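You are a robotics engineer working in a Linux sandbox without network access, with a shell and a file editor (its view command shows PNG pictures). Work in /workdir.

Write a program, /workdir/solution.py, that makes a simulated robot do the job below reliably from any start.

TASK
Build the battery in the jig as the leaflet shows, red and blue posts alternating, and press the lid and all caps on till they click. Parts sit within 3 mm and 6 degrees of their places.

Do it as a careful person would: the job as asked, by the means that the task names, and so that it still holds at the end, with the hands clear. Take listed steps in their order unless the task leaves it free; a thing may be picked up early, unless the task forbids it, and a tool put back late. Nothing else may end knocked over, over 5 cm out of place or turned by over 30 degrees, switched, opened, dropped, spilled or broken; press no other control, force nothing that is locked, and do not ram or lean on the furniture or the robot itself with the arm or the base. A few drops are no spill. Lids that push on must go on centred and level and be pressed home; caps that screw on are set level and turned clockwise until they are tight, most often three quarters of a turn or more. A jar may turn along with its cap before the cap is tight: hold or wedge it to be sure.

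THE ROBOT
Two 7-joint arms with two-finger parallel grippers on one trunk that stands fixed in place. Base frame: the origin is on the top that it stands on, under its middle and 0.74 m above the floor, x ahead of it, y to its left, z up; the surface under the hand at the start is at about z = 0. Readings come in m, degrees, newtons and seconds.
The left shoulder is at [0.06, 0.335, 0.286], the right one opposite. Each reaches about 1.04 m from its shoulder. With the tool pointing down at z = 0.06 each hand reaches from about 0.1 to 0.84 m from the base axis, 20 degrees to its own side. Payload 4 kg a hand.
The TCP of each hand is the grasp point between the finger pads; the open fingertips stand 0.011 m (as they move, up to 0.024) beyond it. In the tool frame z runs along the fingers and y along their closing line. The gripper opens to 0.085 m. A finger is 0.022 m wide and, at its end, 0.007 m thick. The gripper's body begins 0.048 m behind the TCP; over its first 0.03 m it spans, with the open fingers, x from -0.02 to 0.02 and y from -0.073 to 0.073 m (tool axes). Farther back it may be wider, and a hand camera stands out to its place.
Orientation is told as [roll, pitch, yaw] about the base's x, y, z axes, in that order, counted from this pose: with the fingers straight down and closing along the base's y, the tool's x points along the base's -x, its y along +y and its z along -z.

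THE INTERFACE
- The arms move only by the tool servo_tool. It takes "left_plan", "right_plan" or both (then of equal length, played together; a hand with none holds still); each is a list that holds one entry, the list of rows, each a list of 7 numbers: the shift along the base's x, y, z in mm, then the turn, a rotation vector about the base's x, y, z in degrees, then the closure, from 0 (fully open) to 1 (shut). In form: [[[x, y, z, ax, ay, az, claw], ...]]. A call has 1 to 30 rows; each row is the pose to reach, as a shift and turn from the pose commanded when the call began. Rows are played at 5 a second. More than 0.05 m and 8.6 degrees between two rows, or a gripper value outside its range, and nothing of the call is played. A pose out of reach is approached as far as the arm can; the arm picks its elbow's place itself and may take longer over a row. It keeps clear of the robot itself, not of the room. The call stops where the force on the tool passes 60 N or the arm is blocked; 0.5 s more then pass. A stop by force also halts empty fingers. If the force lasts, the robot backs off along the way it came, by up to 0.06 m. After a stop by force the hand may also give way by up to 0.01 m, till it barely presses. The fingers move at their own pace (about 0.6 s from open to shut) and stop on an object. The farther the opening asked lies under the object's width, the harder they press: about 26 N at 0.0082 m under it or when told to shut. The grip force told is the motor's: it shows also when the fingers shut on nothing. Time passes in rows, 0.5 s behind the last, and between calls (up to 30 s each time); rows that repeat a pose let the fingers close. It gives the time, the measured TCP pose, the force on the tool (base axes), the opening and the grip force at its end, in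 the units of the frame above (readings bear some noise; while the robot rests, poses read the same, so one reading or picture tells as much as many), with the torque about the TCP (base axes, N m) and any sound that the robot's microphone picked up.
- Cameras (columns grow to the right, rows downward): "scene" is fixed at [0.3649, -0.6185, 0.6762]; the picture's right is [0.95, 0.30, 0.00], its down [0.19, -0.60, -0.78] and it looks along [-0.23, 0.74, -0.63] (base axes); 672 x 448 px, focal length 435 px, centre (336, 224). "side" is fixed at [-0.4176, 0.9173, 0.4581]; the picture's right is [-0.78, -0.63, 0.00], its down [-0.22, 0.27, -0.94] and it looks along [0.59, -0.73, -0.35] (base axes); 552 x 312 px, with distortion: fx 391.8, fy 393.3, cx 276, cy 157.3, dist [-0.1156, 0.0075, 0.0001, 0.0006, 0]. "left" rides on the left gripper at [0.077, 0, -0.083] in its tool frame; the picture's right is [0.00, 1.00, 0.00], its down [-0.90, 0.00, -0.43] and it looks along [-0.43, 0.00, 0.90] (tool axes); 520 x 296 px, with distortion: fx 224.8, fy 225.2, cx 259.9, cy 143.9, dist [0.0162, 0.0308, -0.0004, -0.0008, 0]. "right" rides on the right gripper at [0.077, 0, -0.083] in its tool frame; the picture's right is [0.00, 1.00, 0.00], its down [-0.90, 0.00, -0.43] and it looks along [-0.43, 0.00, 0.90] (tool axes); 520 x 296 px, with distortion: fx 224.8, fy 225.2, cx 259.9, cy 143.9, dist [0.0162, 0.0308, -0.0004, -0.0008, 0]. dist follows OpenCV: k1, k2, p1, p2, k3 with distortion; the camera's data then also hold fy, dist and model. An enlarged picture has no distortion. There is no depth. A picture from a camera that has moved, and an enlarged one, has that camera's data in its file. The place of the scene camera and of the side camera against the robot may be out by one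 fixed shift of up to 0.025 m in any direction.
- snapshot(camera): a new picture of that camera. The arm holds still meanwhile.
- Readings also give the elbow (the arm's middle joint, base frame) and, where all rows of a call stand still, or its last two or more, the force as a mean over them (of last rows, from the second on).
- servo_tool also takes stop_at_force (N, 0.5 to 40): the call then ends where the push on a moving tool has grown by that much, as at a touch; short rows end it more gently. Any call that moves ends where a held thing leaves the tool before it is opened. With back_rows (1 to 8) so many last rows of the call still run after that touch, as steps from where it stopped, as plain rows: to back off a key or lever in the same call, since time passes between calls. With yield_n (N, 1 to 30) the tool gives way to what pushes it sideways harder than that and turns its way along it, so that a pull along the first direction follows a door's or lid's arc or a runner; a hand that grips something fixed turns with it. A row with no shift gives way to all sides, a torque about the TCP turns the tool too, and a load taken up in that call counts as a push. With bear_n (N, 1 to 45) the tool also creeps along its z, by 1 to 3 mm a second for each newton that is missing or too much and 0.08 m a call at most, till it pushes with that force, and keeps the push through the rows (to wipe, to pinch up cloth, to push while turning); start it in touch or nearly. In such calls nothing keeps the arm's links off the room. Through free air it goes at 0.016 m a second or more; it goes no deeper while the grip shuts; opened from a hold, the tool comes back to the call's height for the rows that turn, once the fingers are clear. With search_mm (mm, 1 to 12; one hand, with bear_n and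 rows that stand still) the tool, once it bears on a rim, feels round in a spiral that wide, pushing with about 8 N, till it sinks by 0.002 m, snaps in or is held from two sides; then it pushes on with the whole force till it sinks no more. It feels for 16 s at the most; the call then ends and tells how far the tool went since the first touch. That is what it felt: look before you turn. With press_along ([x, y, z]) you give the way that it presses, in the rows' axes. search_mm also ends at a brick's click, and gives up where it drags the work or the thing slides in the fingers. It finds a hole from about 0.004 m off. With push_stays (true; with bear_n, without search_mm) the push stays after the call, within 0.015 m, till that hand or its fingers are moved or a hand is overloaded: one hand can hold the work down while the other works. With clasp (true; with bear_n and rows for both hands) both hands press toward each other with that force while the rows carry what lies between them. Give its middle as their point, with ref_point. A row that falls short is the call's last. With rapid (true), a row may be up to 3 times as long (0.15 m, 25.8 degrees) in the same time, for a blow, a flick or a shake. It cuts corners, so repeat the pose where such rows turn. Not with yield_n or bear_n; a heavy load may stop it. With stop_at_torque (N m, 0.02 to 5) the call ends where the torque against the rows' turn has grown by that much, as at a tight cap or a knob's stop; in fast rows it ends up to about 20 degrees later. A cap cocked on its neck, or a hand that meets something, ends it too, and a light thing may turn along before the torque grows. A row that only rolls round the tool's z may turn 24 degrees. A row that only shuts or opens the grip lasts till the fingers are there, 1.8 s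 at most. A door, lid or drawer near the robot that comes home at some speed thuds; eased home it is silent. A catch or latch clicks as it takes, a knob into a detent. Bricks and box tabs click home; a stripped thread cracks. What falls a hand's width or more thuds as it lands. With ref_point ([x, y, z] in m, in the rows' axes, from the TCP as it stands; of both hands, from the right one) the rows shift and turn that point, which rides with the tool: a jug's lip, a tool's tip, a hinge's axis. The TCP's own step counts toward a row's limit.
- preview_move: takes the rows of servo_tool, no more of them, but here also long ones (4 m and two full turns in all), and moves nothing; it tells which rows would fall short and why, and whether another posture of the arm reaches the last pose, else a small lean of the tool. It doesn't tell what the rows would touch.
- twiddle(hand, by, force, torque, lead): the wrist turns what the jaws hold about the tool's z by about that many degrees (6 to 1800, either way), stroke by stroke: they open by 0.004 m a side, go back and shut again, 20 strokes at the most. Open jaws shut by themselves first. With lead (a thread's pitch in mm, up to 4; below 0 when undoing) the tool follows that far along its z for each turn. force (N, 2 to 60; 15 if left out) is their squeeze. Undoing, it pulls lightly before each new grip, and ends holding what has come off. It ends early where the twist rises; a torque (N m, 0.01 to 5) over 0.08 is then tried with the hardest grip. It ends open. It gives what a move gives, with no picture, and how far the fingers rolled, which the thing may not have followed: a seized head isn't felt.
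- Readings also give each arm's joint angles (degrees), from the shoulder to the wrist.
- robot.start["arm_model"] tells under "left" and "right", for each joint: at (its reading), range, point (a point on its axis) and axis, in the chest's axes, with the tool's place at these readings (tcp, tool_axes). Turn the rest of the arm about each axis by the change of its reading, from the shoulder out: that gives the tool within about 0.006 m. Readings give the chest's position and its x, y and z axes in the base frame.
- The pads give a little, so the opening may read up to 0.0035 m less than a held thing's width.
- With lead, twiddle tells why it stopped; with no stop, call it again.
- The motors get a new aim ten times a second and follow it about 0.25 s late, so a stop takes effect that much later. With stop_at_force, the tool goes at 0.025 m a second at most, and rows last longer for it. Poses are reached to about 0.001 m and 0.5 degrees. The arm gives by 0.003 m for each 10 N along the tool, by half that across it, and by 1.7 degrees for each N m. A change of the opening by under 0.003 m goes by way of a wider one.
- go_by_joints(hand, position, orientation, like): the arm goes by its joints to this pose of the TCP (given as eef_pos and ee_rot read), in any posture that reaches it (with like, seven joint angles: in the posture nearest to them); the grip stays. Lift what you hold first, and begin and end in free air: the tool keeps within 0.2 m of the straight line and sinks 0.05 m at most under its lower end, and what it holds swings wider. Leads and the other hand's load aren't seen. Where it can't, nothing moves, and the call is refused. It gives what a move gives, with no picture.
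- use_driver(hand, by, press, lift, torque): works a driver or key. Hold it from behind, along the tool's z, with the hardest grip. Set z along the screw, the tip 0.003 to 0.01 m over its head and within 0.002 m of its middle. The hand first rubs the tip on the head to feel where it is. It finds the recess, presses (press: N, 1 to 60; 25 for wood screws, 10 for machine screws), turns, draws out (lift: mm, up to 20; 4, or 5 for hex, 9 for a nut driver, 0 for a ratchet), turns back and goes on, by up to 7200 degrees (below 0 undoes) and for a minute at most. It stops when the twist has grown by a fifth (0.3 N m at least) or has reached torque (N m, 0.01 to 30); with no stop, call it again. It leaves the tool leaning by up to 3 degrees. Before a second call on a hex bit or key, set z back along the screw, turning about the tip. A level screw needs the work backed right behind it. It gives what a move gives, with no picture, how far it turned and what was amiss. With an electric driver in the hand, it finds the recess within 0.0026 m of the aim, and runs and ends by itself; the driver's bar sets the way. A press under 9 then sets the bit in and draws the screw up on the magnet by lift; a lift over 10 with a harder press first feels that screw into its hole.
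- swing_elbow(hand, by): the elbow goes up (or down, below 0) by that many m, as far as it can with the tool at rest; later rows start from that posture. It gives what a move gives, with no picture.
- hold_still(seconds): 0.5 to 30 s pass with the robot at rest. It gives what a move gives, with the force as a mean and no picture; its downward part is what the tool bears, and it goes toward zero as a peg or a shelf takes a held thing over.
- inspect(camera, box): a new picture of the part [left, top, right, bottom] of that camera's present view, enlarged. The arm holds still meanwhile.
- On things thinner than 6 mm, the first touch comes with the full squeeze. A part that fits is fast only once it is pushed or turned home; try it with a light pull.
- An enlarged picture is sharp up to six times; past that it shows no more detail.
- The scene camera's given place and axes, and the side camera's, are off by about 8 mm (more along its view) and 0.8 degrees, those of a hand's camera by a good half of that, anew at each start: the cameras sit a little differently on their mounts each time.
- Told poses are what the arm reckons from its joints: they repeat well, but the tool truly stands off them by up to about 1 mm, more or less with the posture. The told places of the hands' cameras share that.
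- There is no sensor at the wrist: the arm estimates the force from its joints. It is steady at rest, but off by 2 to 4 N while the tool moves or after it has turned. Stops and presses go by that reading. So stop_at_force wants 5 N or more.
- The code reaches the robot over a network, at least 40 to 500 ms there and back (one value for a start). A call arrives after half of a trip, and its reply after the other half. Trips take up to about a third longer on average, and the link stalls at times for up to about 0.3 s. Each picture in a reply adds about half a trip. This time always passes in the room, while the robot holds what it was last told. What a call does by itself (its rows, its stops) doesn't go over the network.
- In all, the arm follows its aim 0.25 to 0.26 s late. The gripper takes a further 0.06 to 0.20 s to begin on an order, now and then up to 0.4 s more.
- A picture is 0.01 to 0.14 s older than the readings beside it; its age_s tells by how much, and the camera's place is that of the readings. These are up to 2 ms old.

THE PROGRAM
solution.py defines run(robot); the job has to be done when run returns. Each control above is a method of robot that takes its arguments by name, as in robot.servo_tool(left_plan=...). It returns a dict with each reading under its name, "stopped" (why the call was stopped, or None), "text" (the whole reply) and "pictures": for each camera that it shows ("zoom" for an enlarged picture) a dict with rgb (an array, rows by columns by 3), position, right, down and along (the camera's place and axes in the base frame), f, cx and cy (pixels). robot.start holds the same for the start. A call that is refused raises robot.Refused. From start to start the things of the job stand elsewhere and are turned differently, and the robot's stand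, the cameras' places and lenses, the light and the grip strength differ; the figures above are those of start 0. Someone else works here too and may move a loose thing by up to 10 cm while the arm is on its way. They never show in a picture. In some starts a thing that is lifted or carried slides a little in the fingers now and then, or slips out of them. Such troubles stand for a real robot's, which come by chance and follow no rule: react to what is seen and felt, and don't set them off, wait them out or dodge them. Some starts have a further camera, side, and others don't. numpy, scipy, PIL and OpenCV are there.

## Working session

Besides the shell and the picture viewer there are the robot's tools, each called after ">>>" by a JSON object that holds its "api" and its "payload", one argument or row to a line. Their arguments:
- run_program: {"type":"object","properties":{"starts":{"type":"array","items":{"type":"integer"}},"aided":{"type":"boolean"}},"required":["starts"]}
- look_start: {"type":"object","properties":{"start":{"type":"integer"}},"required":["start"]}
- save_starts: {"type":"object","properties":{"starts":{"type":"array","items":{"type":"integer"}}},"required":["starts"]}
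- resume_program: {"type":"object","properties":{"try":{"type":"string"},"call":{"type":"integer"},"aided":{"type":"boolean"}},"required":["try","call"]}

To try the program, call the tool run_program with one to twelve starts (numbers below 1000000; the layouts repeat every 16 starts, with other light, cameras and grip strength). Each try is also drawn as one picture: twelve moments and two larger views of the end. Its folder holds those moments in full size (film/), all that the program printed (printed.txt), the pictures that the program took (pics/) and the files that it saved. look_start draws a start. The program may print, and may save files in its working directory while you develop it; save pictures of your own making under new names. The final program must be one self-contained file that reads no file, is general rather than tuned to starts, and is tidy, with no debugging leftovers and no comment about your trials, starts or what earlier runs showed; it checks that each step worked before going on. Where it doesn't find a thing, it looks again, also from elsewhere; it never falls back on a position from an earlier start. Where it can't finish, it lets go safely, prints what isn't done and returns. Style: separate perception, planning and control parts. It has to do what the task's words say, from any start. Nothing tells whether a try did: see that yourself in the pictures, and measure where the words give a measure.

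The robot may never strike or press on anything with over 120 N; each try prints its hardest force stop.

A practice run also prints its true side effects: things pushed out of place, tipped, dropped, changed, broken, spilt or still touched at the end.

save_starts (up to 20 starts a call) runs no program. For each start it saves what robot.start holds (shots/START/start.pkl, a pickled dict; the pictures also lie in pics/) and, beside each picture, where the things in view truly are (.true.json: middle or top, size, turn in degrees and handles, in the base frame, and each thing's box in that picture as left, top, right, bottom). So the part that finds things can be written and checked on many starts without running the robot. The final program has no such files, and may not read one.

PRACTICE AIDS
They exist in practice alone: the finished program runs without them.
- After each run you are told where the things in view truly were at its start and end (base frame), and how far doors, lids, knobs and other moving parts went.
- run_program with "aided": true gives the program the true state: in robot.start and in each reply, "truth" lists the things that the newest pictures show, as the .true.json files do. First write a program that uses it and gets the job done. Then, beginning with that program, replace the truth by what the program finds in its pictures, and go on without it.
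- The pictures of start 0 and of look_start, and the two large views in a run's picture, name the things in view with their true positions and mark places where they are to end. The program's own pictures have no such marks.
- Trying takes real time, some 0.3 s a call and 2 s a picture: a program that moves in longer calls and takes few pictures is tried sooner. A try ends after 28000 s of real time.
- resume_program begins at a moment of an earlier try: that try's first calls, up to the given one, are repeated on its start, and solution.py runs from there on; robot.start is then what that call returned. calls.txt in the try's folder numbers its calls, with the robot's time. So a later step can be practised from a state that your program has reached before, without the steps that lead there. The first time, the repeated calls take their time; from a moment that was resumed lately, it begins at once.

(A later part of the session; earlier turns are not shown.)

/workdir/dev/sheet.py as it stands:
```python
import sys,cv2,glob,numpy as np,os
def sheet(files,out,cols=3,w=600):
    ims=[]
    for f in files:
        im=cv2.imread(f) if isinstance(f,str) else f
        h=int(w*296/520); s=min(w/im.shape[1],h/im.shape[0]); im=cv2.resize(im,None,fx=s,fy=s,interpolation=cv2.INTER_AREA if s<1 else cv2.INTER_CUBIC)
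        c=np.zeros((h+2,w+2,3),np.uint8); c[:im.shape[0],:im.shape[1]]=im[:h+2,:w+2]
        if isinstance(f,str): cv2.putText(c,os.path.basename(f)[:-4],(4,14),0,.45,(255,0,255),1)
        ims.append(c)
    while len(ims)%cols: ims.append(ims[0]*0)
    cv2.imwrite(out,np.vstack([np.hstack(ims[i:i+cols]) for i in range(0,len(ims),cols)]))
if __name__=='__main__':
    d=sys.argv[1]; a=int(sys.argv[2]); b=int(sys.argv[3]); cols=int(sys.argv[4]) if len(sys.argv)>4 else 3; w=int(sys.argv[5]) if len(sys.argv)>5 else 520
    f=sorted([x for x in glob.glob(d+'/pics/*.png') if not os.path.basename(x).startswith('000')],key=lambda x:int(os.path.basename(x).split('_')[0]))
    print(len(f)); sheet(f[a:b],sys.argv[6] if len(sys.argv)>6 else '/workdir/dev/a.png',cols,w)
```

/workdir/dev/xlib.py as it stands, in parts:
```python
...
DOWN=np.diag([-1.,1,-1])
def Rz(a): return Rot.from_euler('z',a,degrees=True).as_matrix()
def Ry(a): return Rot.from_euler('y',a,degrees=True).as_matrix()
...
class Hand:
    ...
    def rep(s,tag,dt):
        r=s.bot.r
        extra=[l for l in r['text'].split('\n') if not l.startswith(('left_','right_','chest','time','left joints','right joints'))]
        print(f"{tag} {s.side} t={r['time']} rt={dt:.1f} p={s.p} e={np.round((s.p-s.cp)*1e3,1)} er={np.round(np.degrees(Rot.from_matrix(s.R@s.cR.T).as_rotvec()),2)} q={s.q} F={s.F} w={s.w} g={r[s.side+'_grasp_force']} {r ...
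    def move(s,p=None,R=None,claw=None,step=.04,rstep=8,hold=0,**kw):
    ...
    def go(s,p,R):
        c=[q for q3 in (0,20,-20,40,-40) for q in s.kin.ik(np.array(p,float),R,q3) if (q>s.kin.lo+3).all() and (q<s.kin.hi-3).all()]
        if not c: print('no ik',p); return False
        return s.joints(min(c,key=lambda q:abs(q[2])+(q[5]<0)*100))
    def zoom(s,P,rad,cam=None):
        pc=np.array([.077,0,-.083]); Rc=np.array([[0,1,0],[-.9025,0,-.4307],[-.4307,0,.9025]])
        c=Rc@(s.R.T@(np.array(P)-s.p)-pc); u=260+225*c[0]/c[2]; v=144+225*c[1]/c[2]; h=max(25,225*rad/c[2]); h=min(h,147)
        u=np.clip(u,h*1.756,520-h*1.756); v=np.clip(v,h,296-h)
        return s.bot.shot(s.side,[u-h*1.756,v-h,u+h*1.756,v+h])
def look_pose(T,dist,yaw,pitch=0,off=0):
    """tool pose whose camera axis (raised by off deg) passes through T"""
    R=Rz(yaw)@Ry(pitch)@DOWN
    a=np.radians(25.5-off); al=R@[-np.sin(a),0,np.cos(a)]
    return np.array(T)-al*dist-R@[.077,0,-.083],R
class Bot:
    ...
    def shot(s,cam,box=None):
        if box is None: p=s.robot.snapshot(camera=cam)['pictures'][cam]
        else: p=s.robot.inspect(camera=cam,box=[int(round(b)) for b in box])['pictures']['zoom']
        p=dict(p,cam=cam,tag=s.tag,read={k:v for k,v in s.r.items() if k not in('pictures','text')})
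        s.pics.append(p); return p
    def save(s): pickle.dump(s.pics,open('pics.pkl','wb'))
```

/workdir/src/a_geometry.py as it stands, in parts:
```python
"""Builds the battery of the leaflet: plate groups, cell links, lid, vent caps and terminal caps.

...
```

View /workdir/dev/a.png

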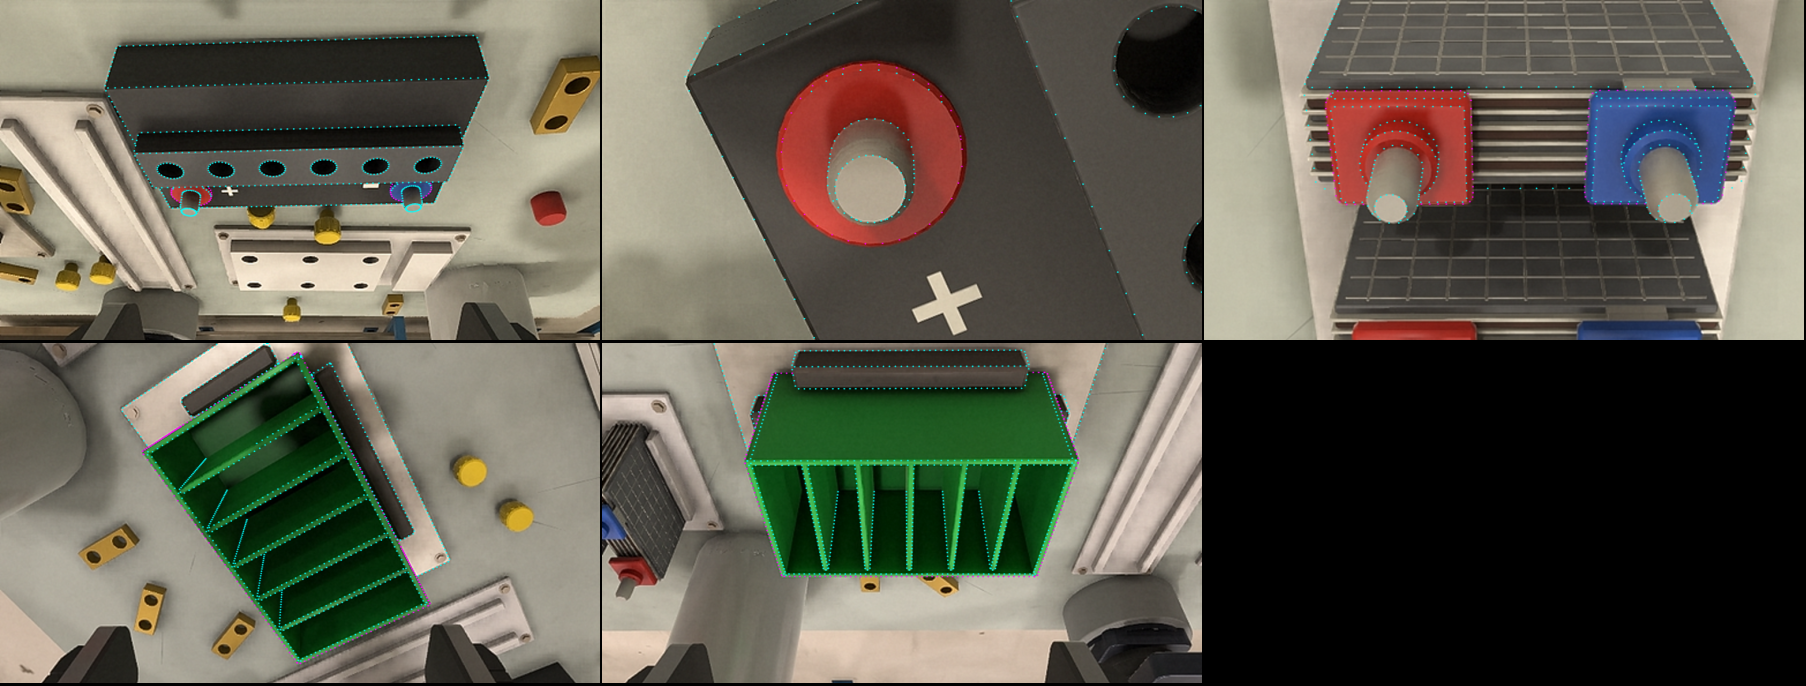

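View /workdir/dev/b.png

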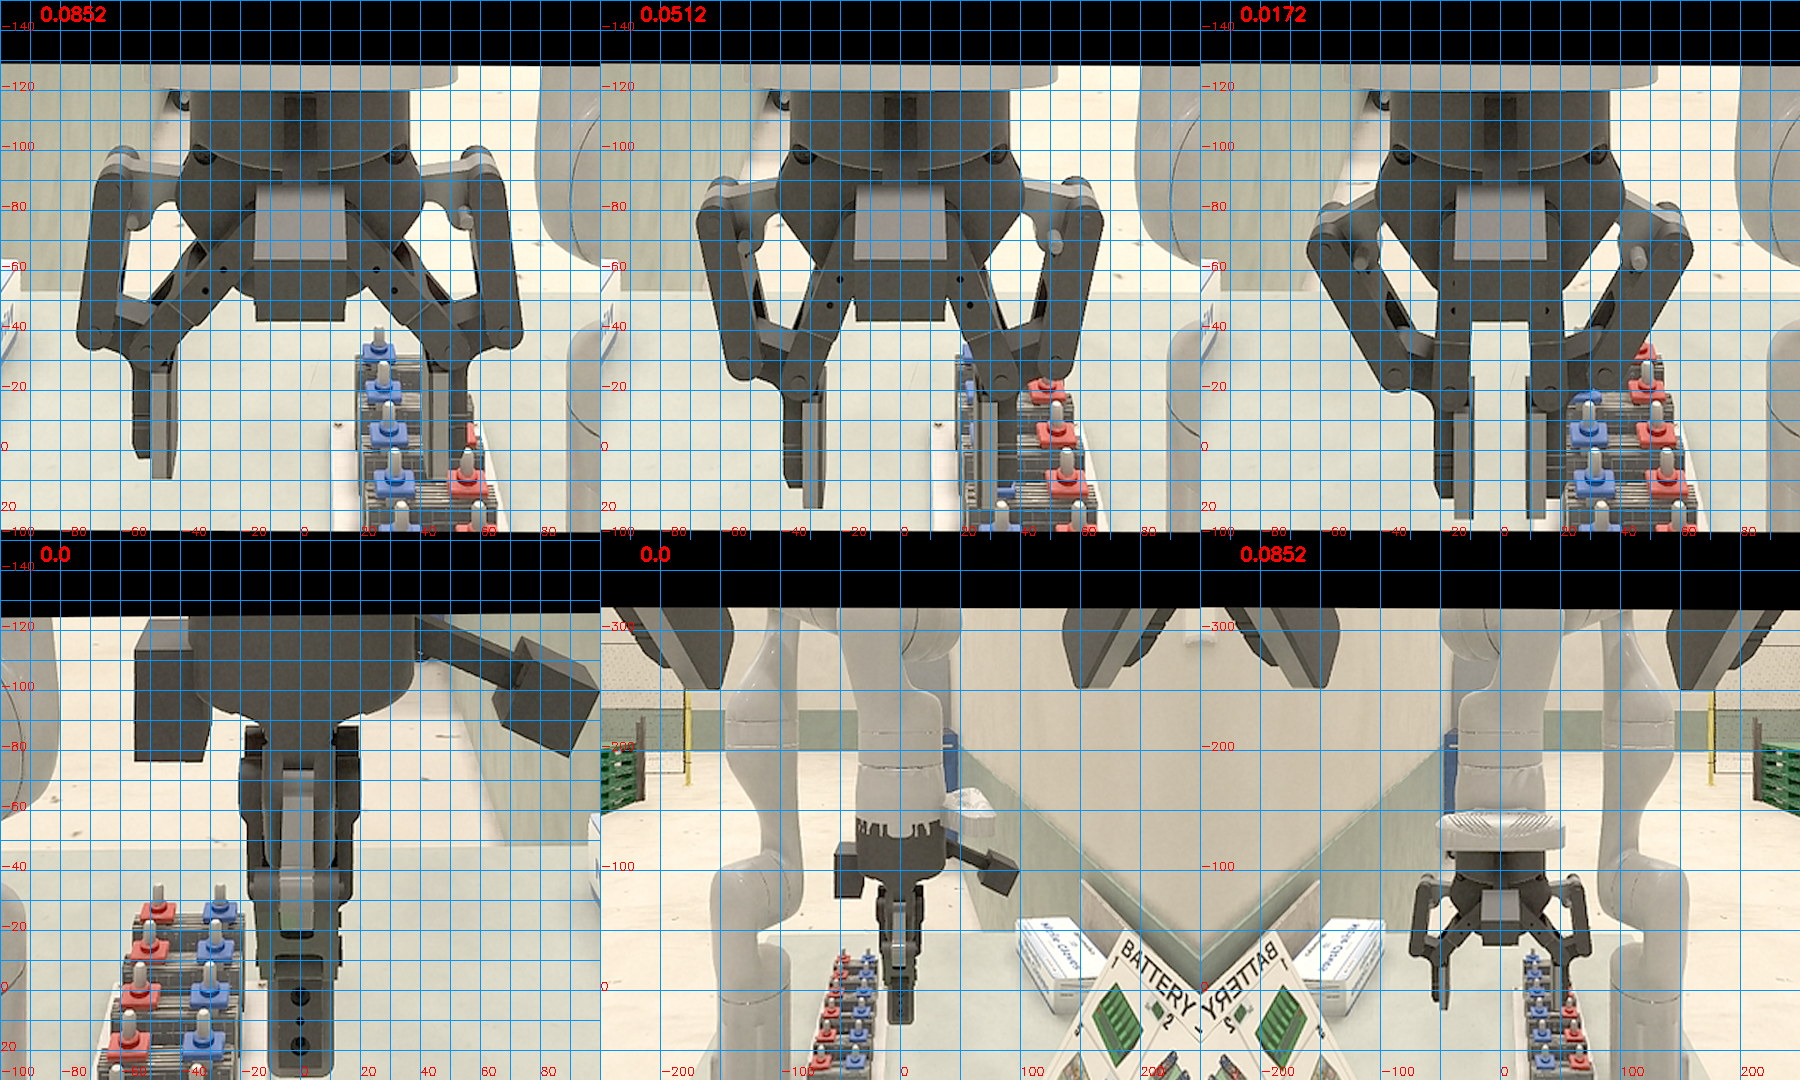

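```bash
cd /workdir
cat > solution.py <<'EOF'
import sys; sys.path.insert(0,'/workdir/dev')
from xlib import *
def tip(w): return (-32.7+np.sqrt(57.05**2-(w*500-5.1)**2))*1e-3
def cl(w): return 1-w/.085
def run(robot):
    sys.stdout=open('log.txt','w',buffering=1)
    b=Bot(robot); L,R=b.L,b.R
    def truth(name):
        r=robot.snapshot(camera='scene')
        print('TRUTH',[(t['centre'],t['yaw'],t['tilt'],t['foot_top_z']) for t in r.get('truth',{'things':[]})['things'] if t['name']==name] if isinstance(r.get('truth'),dict) else [(t['centre'],t['yaw'],t['tilt'],t['foot_top_z']) for t in r.get('truth',[]) if t['name']==name])
    def inhand(tag,rad,dz=.02): b.tag=tag; R.zoom(R.p+R.R[:,2]*dz,rad)
    def still(): b.r=robot.hold_still(seconds=.5); R.rep('still',0)
    C=np.array([.2,-.1,.084])
    L.go([.3,.55,.3],DOWN)
    b.tag='case'
    for yaw,pit,d in ((-20,20,.24),(-90,0,.22),(-179,-20,.2),(-179,10,.32),(110,0,.25)):
        if R.go(*look_pose(C,d,yaw,pit,8)): R.zoom(C,.085)
    O=Rz(-90)@DOWN
    R.go([.3,-.03,.15],O)
    for w in (0.085,.05,.018):
        R.move([.3,-.03,tip(w)+.006],claw=cl(w)); b.tag='fingers'; b.shot('right',[140,140,380,276] if w>.02 else [200,160,320,228])
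        R.move([.3,-.03,tip(w)-.006],step=.001,stop_at_force=5); still(); R.move(hold=1)
        R.move(R.cp+[0,0,.003]); R.move(R.cp+[0,0,.02])
    R.go([.17,.07,.17],O); R.move(claw=cl(.068)); inhand('pre',.06,.08)
    R.move([.17,.07,.006+.074+tip(.0525)]); still(); R.move(claw=1,hold=1)
    R.move([.17,.07,.2]); still(); inhand('groupposts',.05,.04); truth('plate group')
    y=C[1]+2.5*.0246
    R.move([.2,y,.2]); R.move([.2,y,.084+.006+.074+tip(.0525)]); inhand('hover',.08,.08)
    R.move([.2,y,.009+.074+tip(.0525)],step=.005,stop_at_force=8); still()
    R.move(claw=cl(.064)); R.move([.2,y,.2]); truth('plate group')
    O2=Rz(-180)@DOWN
    R.move([.17,.118,.17],O2@Rz(-.01),claw=cl(.034)); inhand('pre',.06,.08)
    R.move([.17,.118,.006+.05+tip(.02)]); R.move(claw=1,hold=1); R.move([.17,.118,.2]); still(); inhand('groupplates',.06,.02)
    y=C[1]+1.5*.0246
    R.move([.2,y,.2]); R.move([.2,y,.084+.006+.05+tip(.02)]); inhand('hover',.08,.06)
    R.move([.2,y,.083+tip(.02)],step=.005,stop_at_force=8); R.move(claw=cl(.026)); R.move([.2,y,.2]); truth('plate group')
    # flipped link
    O=Rz(-179)@DOWN
    R.move([.154,.031,.2],O,claw=cl(.026)); R.move([.154,.031,.1]); b.tag='linkflip'; R.zoom([.154,.031,.005],.025)
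    R.move([.154,.031,.002+tip(.016)],step=.005,stop_at_force=8); R.move(claw=1,hold=1); R.move([.154,.031,.17]); still(); inhand('linkhand',.025)
    O=Rz(-90)@DOWN; P=np.array([.2+.02225,C[1]+2*.0246,0])
    R.move(P+[0,0,.17],O); R.move(P+[0,0,.105+tip(.016)]); inhand('hover',.04,.03)
    R.move(P+[0,0,.083+tip(.016)],step=.002,stop_at_force=8); R.move(claw=cl(.026)); R.move(P+[0,0,.17]); truth('cell link'); b.tag='placed'; R.zoom(P+[0,0,.09],.05)
    # lid
    Rl=Rz(-87); P=np.array([.371,-.459,0])+Rl@[.006,0,0]
    R.move([.35,-.25,.17]); R.move(P+[0,0,.15],Rz(-177)@DOWN,claw=cl(.045)); inhand('pre',.09,.1)
    R.move(P+[0,0,.028+tip(.027)]); R.move(claw=1,hold=1); R.move(P+[0,0,.2]); still(); inhand('lidhand',.08,.02); truth('battery lid')
    R.move([.35,-.2,.25],O); R.move([.3,-.05,.25],O@Ry(-75))
    L.go(*look_pose(R.p,.25,-90,-50,8)); b.tag='lidunder'; L.zoom(R.p+[0,.03,0],.09)
    L.go(*look_pose(R.p,.25,-115,-40,8)); L.zoom(R.p+[0,.03,0],.09); L.zoom(R.p+[-.03,.03,-.07],.03)
    inhand('lidhand',.08,.02)
    R.move([.3,-.1,.25],O); P=C+[.006,0,0]; R.move(P+[0,0,.11]); R.move(P+[0,0,.02+.028+tip(.027)]); inhand('hover',.1,.04); truth('battery lid')
    R.move(P+[0,0,-.02+.028+tip(.027)],step=.002,stop_at_force=8); truth('battery lid')
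    for i in range(14):
        r=R.move(R.cp+[0,0,-.001])
        if R.F[2]>45: break
    R.move(R.p+[0,0,.0005]); R.move(claw=cl(.045)); R.move(R.cp+[0,0,.07]); truth('battery lid'); b.tag='lidon'; R.zoom(C,.09)
    b.save()
EOF
```

```text
(no output)
```

>>> {"api": "run_program", "payload": {
  "starts": [3],
  "aided": true
}}

```text
start 3: the program crashed; ended at 59 s after 15 calls; force stops 1, the hardest at 60 N; side effects: nb case is still touched; picture: runs/007_start3/film.png
truly, at the start (base frame, m): plate group middle [0.17, 0.31, 0.05], turned -90.0 degrees; plate group middle [0.17, 0.262, 0.05], turned -90.0 degrees; plate group middle [0.17, 0.214, 0.05], turned -90.0 degrees; plate group middle [0.17, 0.166, 0.05], turned -90.0 degrees; plate group middle [0.17, 0.118, 0.05], turned -90.0 degrees; plate group middle [0.17, 0.07, 0.05], turned -90.0 degrees; cell link middle [0.016, -0.223, 0.005], turned 172.0 degrees; cell link middle [0.154, 0.031, 0.005], turned 1.0 degrees; cell link middle [0.255, -0.581, 0.005], turned -89.0 degrees; cell link middle [0.289, 0.054, 0.005], turned 147.0 degrees; cell link middle [0.101, -0.086, 0.005], turned 72.0 degrees; battery lid middle [0.371, -0.459, 0.02], turned -177.0 degrees; vent cap middle [0.179, -0.304, 0.017], turned -3.0 degrees; vent cap middle [0.086, -0.193, 0.011], turned -81.0 degrees; vent cap middle [0.019, -0.566, 0.011], turned -28.0 degrees; vent cap middle [0.09, -0.152, 0.011], turned -127.0 degrees
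truly, at the end (base frame, m): plate group middle [0.17, 0.31, 0.05], turned -90.0 degrees; plate group middle [0.17, 0.262, 0.05], turned -90.0 degrees; plate group middle [0.17, 0.214, 0.05], turned -90.0 degrees; plate group middle [0.17, 0.166, 0.05], turned -90.0 degrees; plate group middle [0.17, 0.118, 0.05], turned -90.0 degrees; plate group middle [0.17, 0.07, 0.05], turned -90.0 degrees; cell link middle [0.016, -0.223, 0.005], turned 172.0 degrees; cell link middle [0.154, 0.031, 0.005], turned 1.0 degrees; cell link middle [0.255, -0.581, 0.005], turned -89.0 degrees; cell link middle [0.289, 0.054, 0.005], turned 147.0 degrees; cell link middle [0.101, -0.086, 0.005], turned 72.0 degrees; battery lid middle [0.371, -0.459, 0.02], turned -177.0 degrees; vent cap middle [0.179, -0.304, 0.017], turned -3.0 degrees; vent cap middle [0.086, -0.193, 0.011], turned -81.0 degrees; vent cap middle [0.019, -0.566, 0.011], turned -28.0 degrees; vent cap middle [0.09, -0.152, 0.011], turned -127.0 degrees
Traceback (most recent call last):
  File "solution.py", line 22, in run
    R.move([.3,-.03,tip(w)-.006],step=.001,stop_at_force=5); still(); R.move(hold=1)
    ~~~~~~^^^^^^^^^^^^^^^^^^^^^^^^^^^^^^^^^^^^^^^^^^^^^^^^^
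  File "/workdir/dev/xlib.py", line 58, in move
    s.bot.r=s.bot.robot.servo_tool(**{s.side+'_plan':[rows]},**kw)
            ~~~~~~~~~~~~~~~~~~~~~~^^^^^^^^^^^^^^^^^^^^^^^^^^^^^^^^
Refused: the rows must be a list of 1 to 30 entries
```

```bash
cd /workdir; d=$(ls -d runs/*_start3* | tail -1); echo $d; grep -v "^joints\|^   dq" $d/log.txt | sed 's/ rt=[0-9.]*//; s/ er=.* F=/ F=/; s/  */ /g; s/None \[\]//; s/^move right//' | cut -c1-420; python3 dev/sheet.py $d 5 40 4 450
```

```text
runs/007_start3
 t=58.5 p=[ 0.3012 -0.0294 0.0553] e=[ 1.2 0.6 38.9] F=[ 5.5 -0.5 3.3] w=0.0851 g=0.6 stopped in row 4 (right hand): the force on the tool passed its limit at 60 N (the readings are from after the stop); the commanded pose is now the measured one ['stops so far: 1, the hardest at 60 N', 'stopped in row 4 (right hand): the force on the tool passed its limit at 60 N (the readings are from after the stop); the commanded
6
```

```bash
cd /workdir; sed -i 's/\[\.3,-\.03,/[.33,.2,/g' solution.py; cat > dev/lg.sh <<'EOF'
d=$(ls -d /workdir/runs/*_start* | tail -1); echo $d; grep -v "^joints\|^   dq" $d/log.txt | sed 's/ rt=[0-9.]*//; s/ er=.* F=/ F=/; s/  */ /g; s/None \[\]//; s/^move right//; s/the commanded pose is now the measured one/CMD=MEAS/g' | sed "s/\['stopped in.*//" | cut -c1-${1:-400}
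EOF
```

```text
(no output)
```

>>> {"api": "run_program", "payload": {
  "starts": [3],
  "aided": true
}}

```text
start 3: the program ran to its end; ended at 191 s after 124 calls; force stops 0; side effects: none; picture: runs/008_start3/film.png
truly, at the start (base frame, m): plate group middle [0.17, 0.31, 0.05], turned -90.0 degrees; plate group middle [0.17, 0.262, 0.05], turned -90.0 degrees; plate group middle [0.17, 0.214, 0.05], turned -90.0 degrees; plate group middle [0.17, 0.166, 0.05], turned -90.0 degrees; plate group middle [0.17, 0.118, 0.05], turned -90.0 degrees; plate group middle [0.17, 0.07, 0.05], turned -90.0 degrees; cell link middle [0.016, -0.223, 0.005], turned 172.0 degrees; cell link middle [0.154, 0.031, 0.005], turned 1.0 degrees; cell link middle [0.255, -0.581, 0.005], turned -89.0 degrees; cell link middle [0.289, 0.054, 0.005], turned 147.0 degrees; cell link middle [0.101, -0.086, 0.005], turned 72.0 degrees; battery lid middle [0.371, -0.459, 0.02], turned -177.0 degrees; vent cap middle [0.179, -0.304, 0.017], turned -3.0 degrees; vent cap middle [0.086, -0.193, 0.011], turned -81.0 degrees; vent cap middle [0.019, -0.566, 0.011], turned -28.0 degrees; vent cap middle [0.09, -0.152, 0.011], turned -127.0 degrees
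truly, at the end (base frame, m): plate group middle [0.17, 0.31, 0.05], turned -90.0 degrees; plate group middle [0.17, 0.262, 0.05], turned -90.0 degrees; plate group middle [0.17, 0.214, 0.05], turned -90.0 degrees; plate group middle [0.17, 0.166, 0.05], turned -90.0 degrees; plate group middle [0.2, -0.062, 0.056], turned -90.0 degrees; plate group middle [0.2, -0.038, 0.056], turned -90.0 degrees; cell link middle [0.016, -0.223, 0.005], turned 172.0 degrees; cell link middle [0.154, 0.031, 0.005], turned 1.0 degrees; cell link middle [0.255, -0.581, 0.005], turned -89.0 degrees; cell link middle [0.289, 0.054, 0.005], turned 147.0 degrees; cell link middle [0.101, -0.086, 0.005], turned 72.0 degrees; battery lid middle [0.2, -0.099, 0.097], turned -90.0 degrees; vent cap middle [0.179, -0.304, 0.017], turned -3.0 degrees; vent cap middle [0.086, -0.193, 0.011], turned -81.0 degrees; vent cap middle [0.019, -0.566, 0.011], turned -28.0 degrees; vent cap middle [0.09, -0.152, 0.011], turned -127.0 degrees
```

```bash
cd /workdir; bash dev/lg.sh;  d=$(ls -d runs/*_start3* | tail -1); python3 dev/sheet.py $d 5 40 4 450
```

```text
/workdir/runs/008_start3
 t=57.9 p=[0.3303 0.2005 0.0166] e=[0.3 0.5 0.2] F=[6.7 0.7 0.3] w=0.0851 g=0.0 
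 t=60.7 p=[0.33 0.2003 0.0105] e=[0. 0.3 6.1] F=[-0.8 0. 3.3] w=0.0851 g=0.8 stopped in row 9 (right hand): the force on the tool changed by as much as was asked; the commanded pose now lies on the row's line, as far along as the tool got ["stopped in row 9 (right hand): the force on the tool changed by as much as was asked; the commanded pose now lies on the row's line, as far along as the tool g
still right t=61.9 p=[0.3301 0.2004 0.0105] e=[0.1 0.1 0. ] F=[-0.8 0.3 3.2] w=0.0851 g=0.6 
 t=63.0 p=[0.3301 0.2004 0.0106] e=[0.1 0.1 0.1] F=[-0.9 0.3 3.1] w=0.0851 g=0.2 
 t=63.9 p=[0.33 0.2 0.0141] e=[ 0. -0.3 0.6] F=[-1.6 0.6 2.3] w=0.0851 g=0.0 
 t=64.8 p=[0.3299 0.1994 0.0332] e=[-0.1 -0.9 -0.3] F=[-2.2 0. 1.1] w=0.0851 g=0.0 
 t=66.2 p=[0.3303 0.2 0.0274] e=[0.3 0. 0.6] F=[-0.9 0.5 0.8] w=0.0504 g=0.0 
 t=69.3 p=[0.3302 0.1995 0.0209] e=[ 0.2 -0.5 6.1] F=[-2.1 -0.5 0.3] w=0.0504 g=0.6 stopped in row 10 (right hand): the force on the tool changed by as much as was asked; the commanded pose now lies on the row's line, as far along as the tool got ["stopped in row 10 (right hand): the force on the tool changed by as much as was asked; the commanded pose now lies on the row's line, as far along as t
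still right t=70.5 p=[0.3303 0.1997 0.0209] e=[0.1 0.2 0. ] F=[-2.1 -0.2 -0.4] w=0.0504 g=0.0 
 t=71.6 p=[0.3303 0.1997 0.0209] e=[0.1 0.2 0. ] F=[-1.8 0. -0.4] w=0.0504 g=0.0 
 t=72.5 p=[0.3302 0.1997 0.0245] e=[0. 0.2 0.6] F=[-2.6 0.4 -0.3] w=0.0504 g=0.0 
 t=73.4 p=[0.3299 0.1991 0.043 ] e=[-0.3 -0.4 -0.9] F=[-2.9 -2.2 0.7] w=0.0499 g=0.0 
 t=74.8 p=[0.3302 0.1999 0.0301] e=[ 0.2 -0.1 -0.1] F=[-2.2 -1.3 0.6] w=0.0185 g=0.1 
 t=78.1 p=[0.3299 0.2 0.0242] e=[-0.1 0. 6. ] F=[ 0.1 -0.9 0.9] w=0.0185 g=0.0 stopped in row 10 (right hand): the force on the tool changed by as much as was asked; the commanded pose now lies on the row's line, as far along as the tool got ["stopped in row 10 (right hand): the force on the tool changed by as much as was asked; the commanded pose now lies on the row's line, as far along as the to
still right t=79.3 p=[0.3299 0.2001 0.0242] e=[0. 0.1 0. ] F=[ 0.3 -0.7 0.4] w=0.0185 g=0.1 
 t=80.4 p=[0.33 0.2001 0.0242] e=[0.1 0.1 0. ] F=[ 0.1 -0.6 0.4] w=0.0185 g=0.0 
 t=81.3 p=[0.3301 0.2 0.0275] e=[0.2 0. 0.3] F=[ 0.1 -0.2 -0.6] w=0.0185 g=0.0 
 t=82.2 p=[0.3298 0.1996 0.0467] e=[-0.1 -0.4 -0.5] F=[ 1.2 -2.3 0.7] w=0.0185 g=0.1 
 t=85.9 p=[0.1698 0.0702 0.1699] e=[-0.2 0.2 -0.1] F=[2.5 1.6 0.2] w=0.068 g=0.0 
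 t=87.3 p=[0.1698 0.07 0.1003] e=[-0.2 0. 0. ] F=[ 1.3 -0.9 0.3] w=0.068 g=0.1 
still right t=88.5 p=[0.1697 0.07 0.1007] e=[-0.3 0. 0.4] F=[ 1.2 -0.5 0.5] w=0.068 g=0.1 
 t=90.5 p=[0.1697 0.0701 0.1007] e=[-0.3 0.1 0.4] F=[ 1.3 -0.1 0.3] w=0.0519 g=30.7 
 t=91.8 p=[0.1703 0.0699 0.1997] e=[ 0.3 -0.1 -0.3] F=[ 0.3 0.6 -4.6] w=0.0519 g=30.5 
still right t=93.0 p=[0.17 0.0701 0.2003] e=[0. 0.1 0.3] F=[ 0.8 1. -4.4] w=0.0519 g=30.5 
TRUTH [([0.17, 0.31, 0.05], -90.0, 0, [0.006, 0.093]), ([0.17, 0.262, 0.05], -90.0, 0, [0.006, 0.093]), ([0.17, 0.214, 0.05], -90.0, 0, [0.006, 0.093]), ([0.17, 0.166, 0.05], -90.0, 0, [0.006, 0.093]), ([0.17, 0.118, 0.05], -90.0, 0, [0.006, 0.093]), ([0.17, 0.07, 0.149], -90.0, 0, [0.106, 0.193])]
 t=94.9 p=[ 0.2001 -0.0389 0.2001] e=[ 0.1 -0.4 0.1] F=[ 0.5 1.9 -2.6] w=0.0519 g=31.0 
 t=95.8 p=[ 0.1999 -0.0386 0.1844] e=[-0.1 -0.1 0.1] F=[ 0.4 1.7 -3.3] w=0.0519 g=30.8 
 t=100.5 p=[ 0.2002 -0.0386 0.1065] e=[ 0.2 -0.1 3.2] F=[-0.2 -0.8 -2.5] w=0.0519 g=31.1 stopped in row 17 (right hand): the force on the tool changed by as much as was asked; the commanded pose now lies on the row's line, as far along as the tool got ["stopped in row 17 (right hand): the force on the tool changed by as much as was asked; the commanded pose now lies on the row's line, as far along
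still right t=101.7 p=[ 0.2002 -0.0386 0.1065] e=[0. 0. 0.] F=[ 0. -0.8 -2.8] w=0.0519 g=30.6 
 t=102.8 p=[ 0.2002 -0.0385 0.1066] e=[0. 0.1 0.1] F=[-0.2 -0.8 0.2] w=0.0645 g=0.1 
 t=104.1 p=[ 0.1995 -0.0385 0.2006] e=[-0.5 0. 0.6] F=[ 1.8 -1.1 -1.2] w=0.0645 g=0.0 
TRUTH [([0.17, 0.31, 0.05], -90.0, 0, [0.006, 0.093]), ([0.17, 0.262, 0.05], -90.0, 0, [0.006, 0.093]), ([0.17, 0.214, 0.05], -90.0, 0, [0.006, 0.093]), ([0.17, 0.166, 0.05], -90.0, 0, [0.006, 0.093]), ([0.17, 0.118, 0.05], -90.0, 0, [0.006, 0.093]), ([0.2, -0.039, 0.056], -90.0, 0, [0.012, 0.099])]
 t=107.5 p=[0.1703 0.1181 0.1699] e=[ 0.3 0.1 -0.1] F=[ 1.9 -0.8 0.2] w=0.0343 g=0.1 
 t=109.1 p=[0.1697 0.118 0.0797] e=[-0.3 0. -0.4] F=[ 2.2 -0.9 0.8] w=0.0343 g=0.1 
 t=110.6 p=[0.1696 0.1179 0.08 ] e=[-0.4 -0.1 -0.1] F=[ 2.5 -0.8 1.2] w=0.02 g=30.4 
 t=112.1 p=[0.1695 0.1181 0.2002] e=[-0.5 0.1 0.2] F=[ 0. -1.5 -4.3] w=0.02 g=30.9 
still right t=113.2 p=[0.1696 0.1183 0.2003] e=[-0.4 0.3 0.3] F=[-0.3 -2. -4.5] w=0.02 g=30.8 
 t=115.5 p=[ 0.1997 -0.0635 0.2 ] e=[-0.3 -0.4 0. ] F=[ 2.1 -0.1 -3.4] w=0.02 g=30.8 
 t=116.4 p=[ 0.1997 -0.0638 0.1644] e=[-0.3 -0.7 0.3] F=[ 2.4 -1.6 -2.3] w=0.02 g=30.4 
 t=119.8 p=[ 0.1997 -0.0625 0.1072] e=[-0.3 0.6 0.1] F=[-2.2 1.9 -3.1] w=0.02 g=31.1 
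 t=121.3 p=[ 0.1997 -0.0624 0.1071] e=[-0.3 0.7 -0. ] F=[-1.5 1.3 0.4] w=0.0255 g=0.0 
 t=122.6 p=[ 0.1997 -0.0632 0.2004] e=[-0.3 -0.1 0.4] F=[-0.5 0.1 -0.9] w=0.0255 g=0.2 
TRUTH [([0.17, 0.31, 0.05], -90.0, 0, [0.006, 0.093]), ([0.17, 0.262, 0.05], -90.0, 0, [0.006, 0.093]), ([0.17, 0.214, 0.05], -90.0, 0, [0.006, 0.093]), ([0.17, 0.166, 0.05], -90.0, 0, [0.006, 0.093]), ([0.2, -0.062, 0.056], -90.0, 0, [0.012, 0.099]), ([0.2, -0.039, 0.056], -90.0, 0, [0.012, 0.099])]
 t=124.4 p=[0.1534 0.0316 0.2 ] e=[-0.6 0.6 0. ] F=[ 1.3 1.8 -1.4] w=0.0255 g=0.0 
 t=125.7 p=[0.1537 0.0306 0.0998] e=[-0.3 -0.4 -0.2] F=[-1.1 1. 0.2] w=0.0255 g=0.0 
 t=129.8 p=[0.1536 0.0315 0.036 ] e=[-0.4 0.5 9.7] F=[ 0.6 -1.1 -2.3] w=0.0255 g=0.3 stopped in row 15 (right hand): the force on the tool changed by as much as was asked; the commanded pose now lies on the row's line, as far along as the tool got ["stopped in row 15 (right hand): the force on the tool changed by as much as was asked; the commanded pose now lies on the row's line, as far along as 
 t=131.1 p=[0.1536 0.0315 0.0359] e=[ 0. 0. -0.1] F=[ 0.1 -1.3 -2.5] w=0.0 g=25.0 
 t=132.6 p=[0.1541 0.0305 0.1702] e=[ 0.1 -0.5 0.2] F=[ 0.2 -0.2 -0.7] w=0.0 g=24.9 
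still right t=133.8 p=[0.1541 0.0306 0.1698] e=[ 0.1 -0.4 -0.2] F=[-0.3 -1.2 -1.2] w=0.0 g=26.0 
 t=137.2 p=[ 0.2221 -0.0513 0.1698] e=[-0.2 -0.5 -0.2] F=[-1.3 -0.3 -0.8] w=0.0 g=25.2 
 t=138.3 p=[ 0.2227 -0.0515 0.1288] e=[ 0.5 -0.7 -0.5] F=[-1.2 -1. -2.3] w=0.0 g=24.9 
 t=140.6 p=[ 0.2224 -0.0511 0.1227] e=[ 0.1 -0.3 15.4] F=[-0.8 -0.3 0. ] w=0.0 g=25.2 stopped in row 6 (right hand): the force on the tool changed by as much as was asked; the commanded pose now lies on the row's line, as far along as the tool got ["stopped in row 6 (right hand): the force on the tool changed by as much as was asked; the commanded pose now lies on the row's line, as far along as t
 t=141.7 p=[ 0.2224 -0.0511 0.1226] e=[ 0. 0. -0.1] F=[-0.9 -0.2 -0.2] w=0.026 g=0.0 
 t=142.8 p=[ 0.2226 -0.051 0.1706] e=[ 0.3 -0.2 0.6] F=[0. 0.3 0.1] w=0.026 g=0.0 
TRUTH [([0.016, -0.223, 0.005], 172.0, 0, [0.0, 0.01]), ([0.154, 0.031, 0.005], 1.0, 180, [0.0, 0.01]), ([0.255, -0.581, 0.005], -89.0, 0, [0.0, 0.01]), ([0.289, 0.054, 0.005], 147.0, 0, [0.0, 0.01]), ([0.101, -0.086, 0.005], 72.0, 0, [0.0, 0.01])]
 t=145.5 p=[ 0.3498 -0.251 0.1694] e=[-0.2 -1. -0.6] F=[-0.7 0.4 -0.4] w=0.026 g=0.0 
 t=148.5 p=[ 0.3715 -0.4652 0.1495] e=[ 0.2 -0.2 -0.5] F=[2.4 0. 2.9] w=0.0449 g=0.1 
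 t=150.1 p=[ 0.3714 -0.4654 0.0511] e=[ 0.1 -0.4 -0.6] F=[0.4 3. 1.8] w=0.0449 g=0.2 
 t=151.6 p=[ 0.3712 -0.4652 0.0515] e=[-0.1 -0.2 -0.2] F=[0.7 2. 2.7] w=0.0279 g=30.3 
 t=153.1 p=[ 0.3709 -0.4652 0.2006] e=[-0.4 -0.2 0.6] F=[ 3.4 -0.8 -0.7] w=0.0279 g=31.0 
still right t=154.4 p=[ 0.3712 -0.4652 0.2003] e=[-0.1 -0.2 0.3] F=[ 2.5 -1.2 -0.6] w=0.0279 g=30.9 
TRUTH [([0.371, -0.459, 0.168], -177.0, 0, [0.149, 0.188])]
 t=157.9 p=[ 0.3499 -0.1995 0.2498] e=[-0.1 0.5 -0.2] F=[ 0.8 -0.7 -0.1] w=0.0279 g=30.6 
 t=162.5 p=[ 0.2997 -0.0503 0.2502] e=[-0.3 -0.3 0.2] F=[-5.3 2.8 1.7] w=0.0279 g=30.8 
REFUSED it found no way there; nothing moved [ 5.7199 -4.4227 0. 123.95 -55.612 67.4666 -69.611 ]
REFUSED it found no way there; nothing moved [ 16.6612 11.1027 0. 95.7644 -39.9185 82.3535 -72.8154]
 t=167.0 p=[ 0.2994 -0.1003 0.2492] e=[-0.6 -0.3 -0.8] F=[ 0.9 1.7 -2. ] w=0.0279 g=31.1 
 t=168.3 p=[ 0.2056 -0.1001 0.1939] e=[-0.4 -0.1 -0.1] F=[ 0.5 -1.1 1.2] w=0.0279 g=30.8 
 t=169.2 p=[ 0.206 -0.0998 0.156 ] e=[-0. 0.2 0.3] F=[ 1.2 -1.7 0.7] w=0.0279 g=30.1 
TRUTH [([0.2, -0.1, 0.124], -90.0, 0, [0.104, 0.144])]
 t=173.8 p=[ 0.2059 -0.0997 0.1304] e=[-0.1 0.3 14.7] F=[-0.7 -0.7 -0.6] w=0.0279 g=30.9 stopped in row 16 (right hand): the force on the tool changed by as much as was asked; the commanded pose now lies on the row's line, as far along as the tool got ["stopped in row 16 (right hand): the force on the tool changed by as much as was asked; the commanded pose now lies on the row's line, as far along
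TRUTH [([0.2, -0.1, 0.099], -90.0, 0, [0.079, 0.119])]
 t=175.0 p=[ 0.206 -0.0996 0.1302] e=[0.1 0.1 0.8] F=[-0.7 -0.6 1.5] w=0.0279 g=30.8 
 t=175.9 p=[ 0.206 -0.0996 0.1301] e=[0.1 0.1 1.7] F=[-1.3 -1. 5.8] w=0.0279 g=30.8 
 t=176.8 p=[ 0.2061 -0.0995 0.1301] e=[0.2 0.2 2.7] F=[-1.7 -1.4 9. ] w=0.0279 g=31.6 
 t=177.8 p=[ 0.2061 -0.0996 0.13 ] e=[0.2 0.1 3.6] F=[-2.4 0.5 11.5] w=0.0279 g=30.7 
 t=178.7 p=[ 0.2062 -0.0996 0.13 ] e=[0.3 0.1 4.6] F=[-2.7 0.2 11.9] w=0.0279 g=30.4 
 t=179.6 p=[ 0.2063 -0.0995 0.13 ] e=[0.4 0.2 5.6] F=[-3.1 0. 15.3] w=0.0279 g=30.7 
 t=180.5 p=[ 0.2059 -0.0996 0.1291] e=[0. 0.1 5.7] F=[-4.4 -0.7 15.9] w=0.0279 g=30.9 None ['heard: snap']
 t=181.4 p=[ 0.2059 -0.0996 0.1291] e=[0. 0.1 6.7] F=[-4.4 -2.9 19.4] w=0.0279 g=30.4 
 t=182.3 p=[ 0.206 -0.0995 0.1291] e=[0.1 0.2 7.7] F=[-5. -3. 22.6] w=0.0279 g=31.1 
 t=183.2 p=[ 0.206 -0.0995 0.1291] e=[0.1 0.2 8.7] F=[-5.6 -3.6 26. ] w=0.0279 g=31.2 
 t=184.1 p=[ 0.2061 -0.0994 0.129 ] e=[0.2 0.3 9.6] F=[-6.1 -4.1 29.1] w=0.0279 g=31.2 
 t=185.0 p=[ 0.2064 -0.0993 0.1275] e=[0.5 0.4 9.1] F=[-4.6 -1.6 29.9] w=0.0279 g=30.4 
 t=185.9 p=[ 0.2065 -0.0992 0.1274] e=[ 0.6 0.5 10. ] F=[-5. -2.3 32.6] w=0.0279 g=31.1 
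 t=186.8 p=[ 0.2066 -0.0992 0.1274] e=[ 0.7 0.5 11. ] F=[-5.5 -2.9 35.9] w=0.0279 g=30.6 
 t=187.7 p=[ 0.2065 -0.0992 0.1275] e=[-0.1 0. -0.4] F=[-0.3 0.1 0.8] w=0.0279 g=30.2 
 t=188.8 p=[ 0.207 -0.0997 0.1277] e=[ 0.4 -0.5 -0.2] F=[-1.3 0.9 0.3] w=0.0444 g=0.1 
 t=189.9 p=[ 0.2061 -0.0997 0.1983] e=[-0.5 -0.5 0.4] F=[-1.2 0.9 -2.3] w=0.0449 g=0.1 
TRUTH [([0.2, -0.099, 0.097], -90.0, 0, [0.078, 0.117])]
34
```

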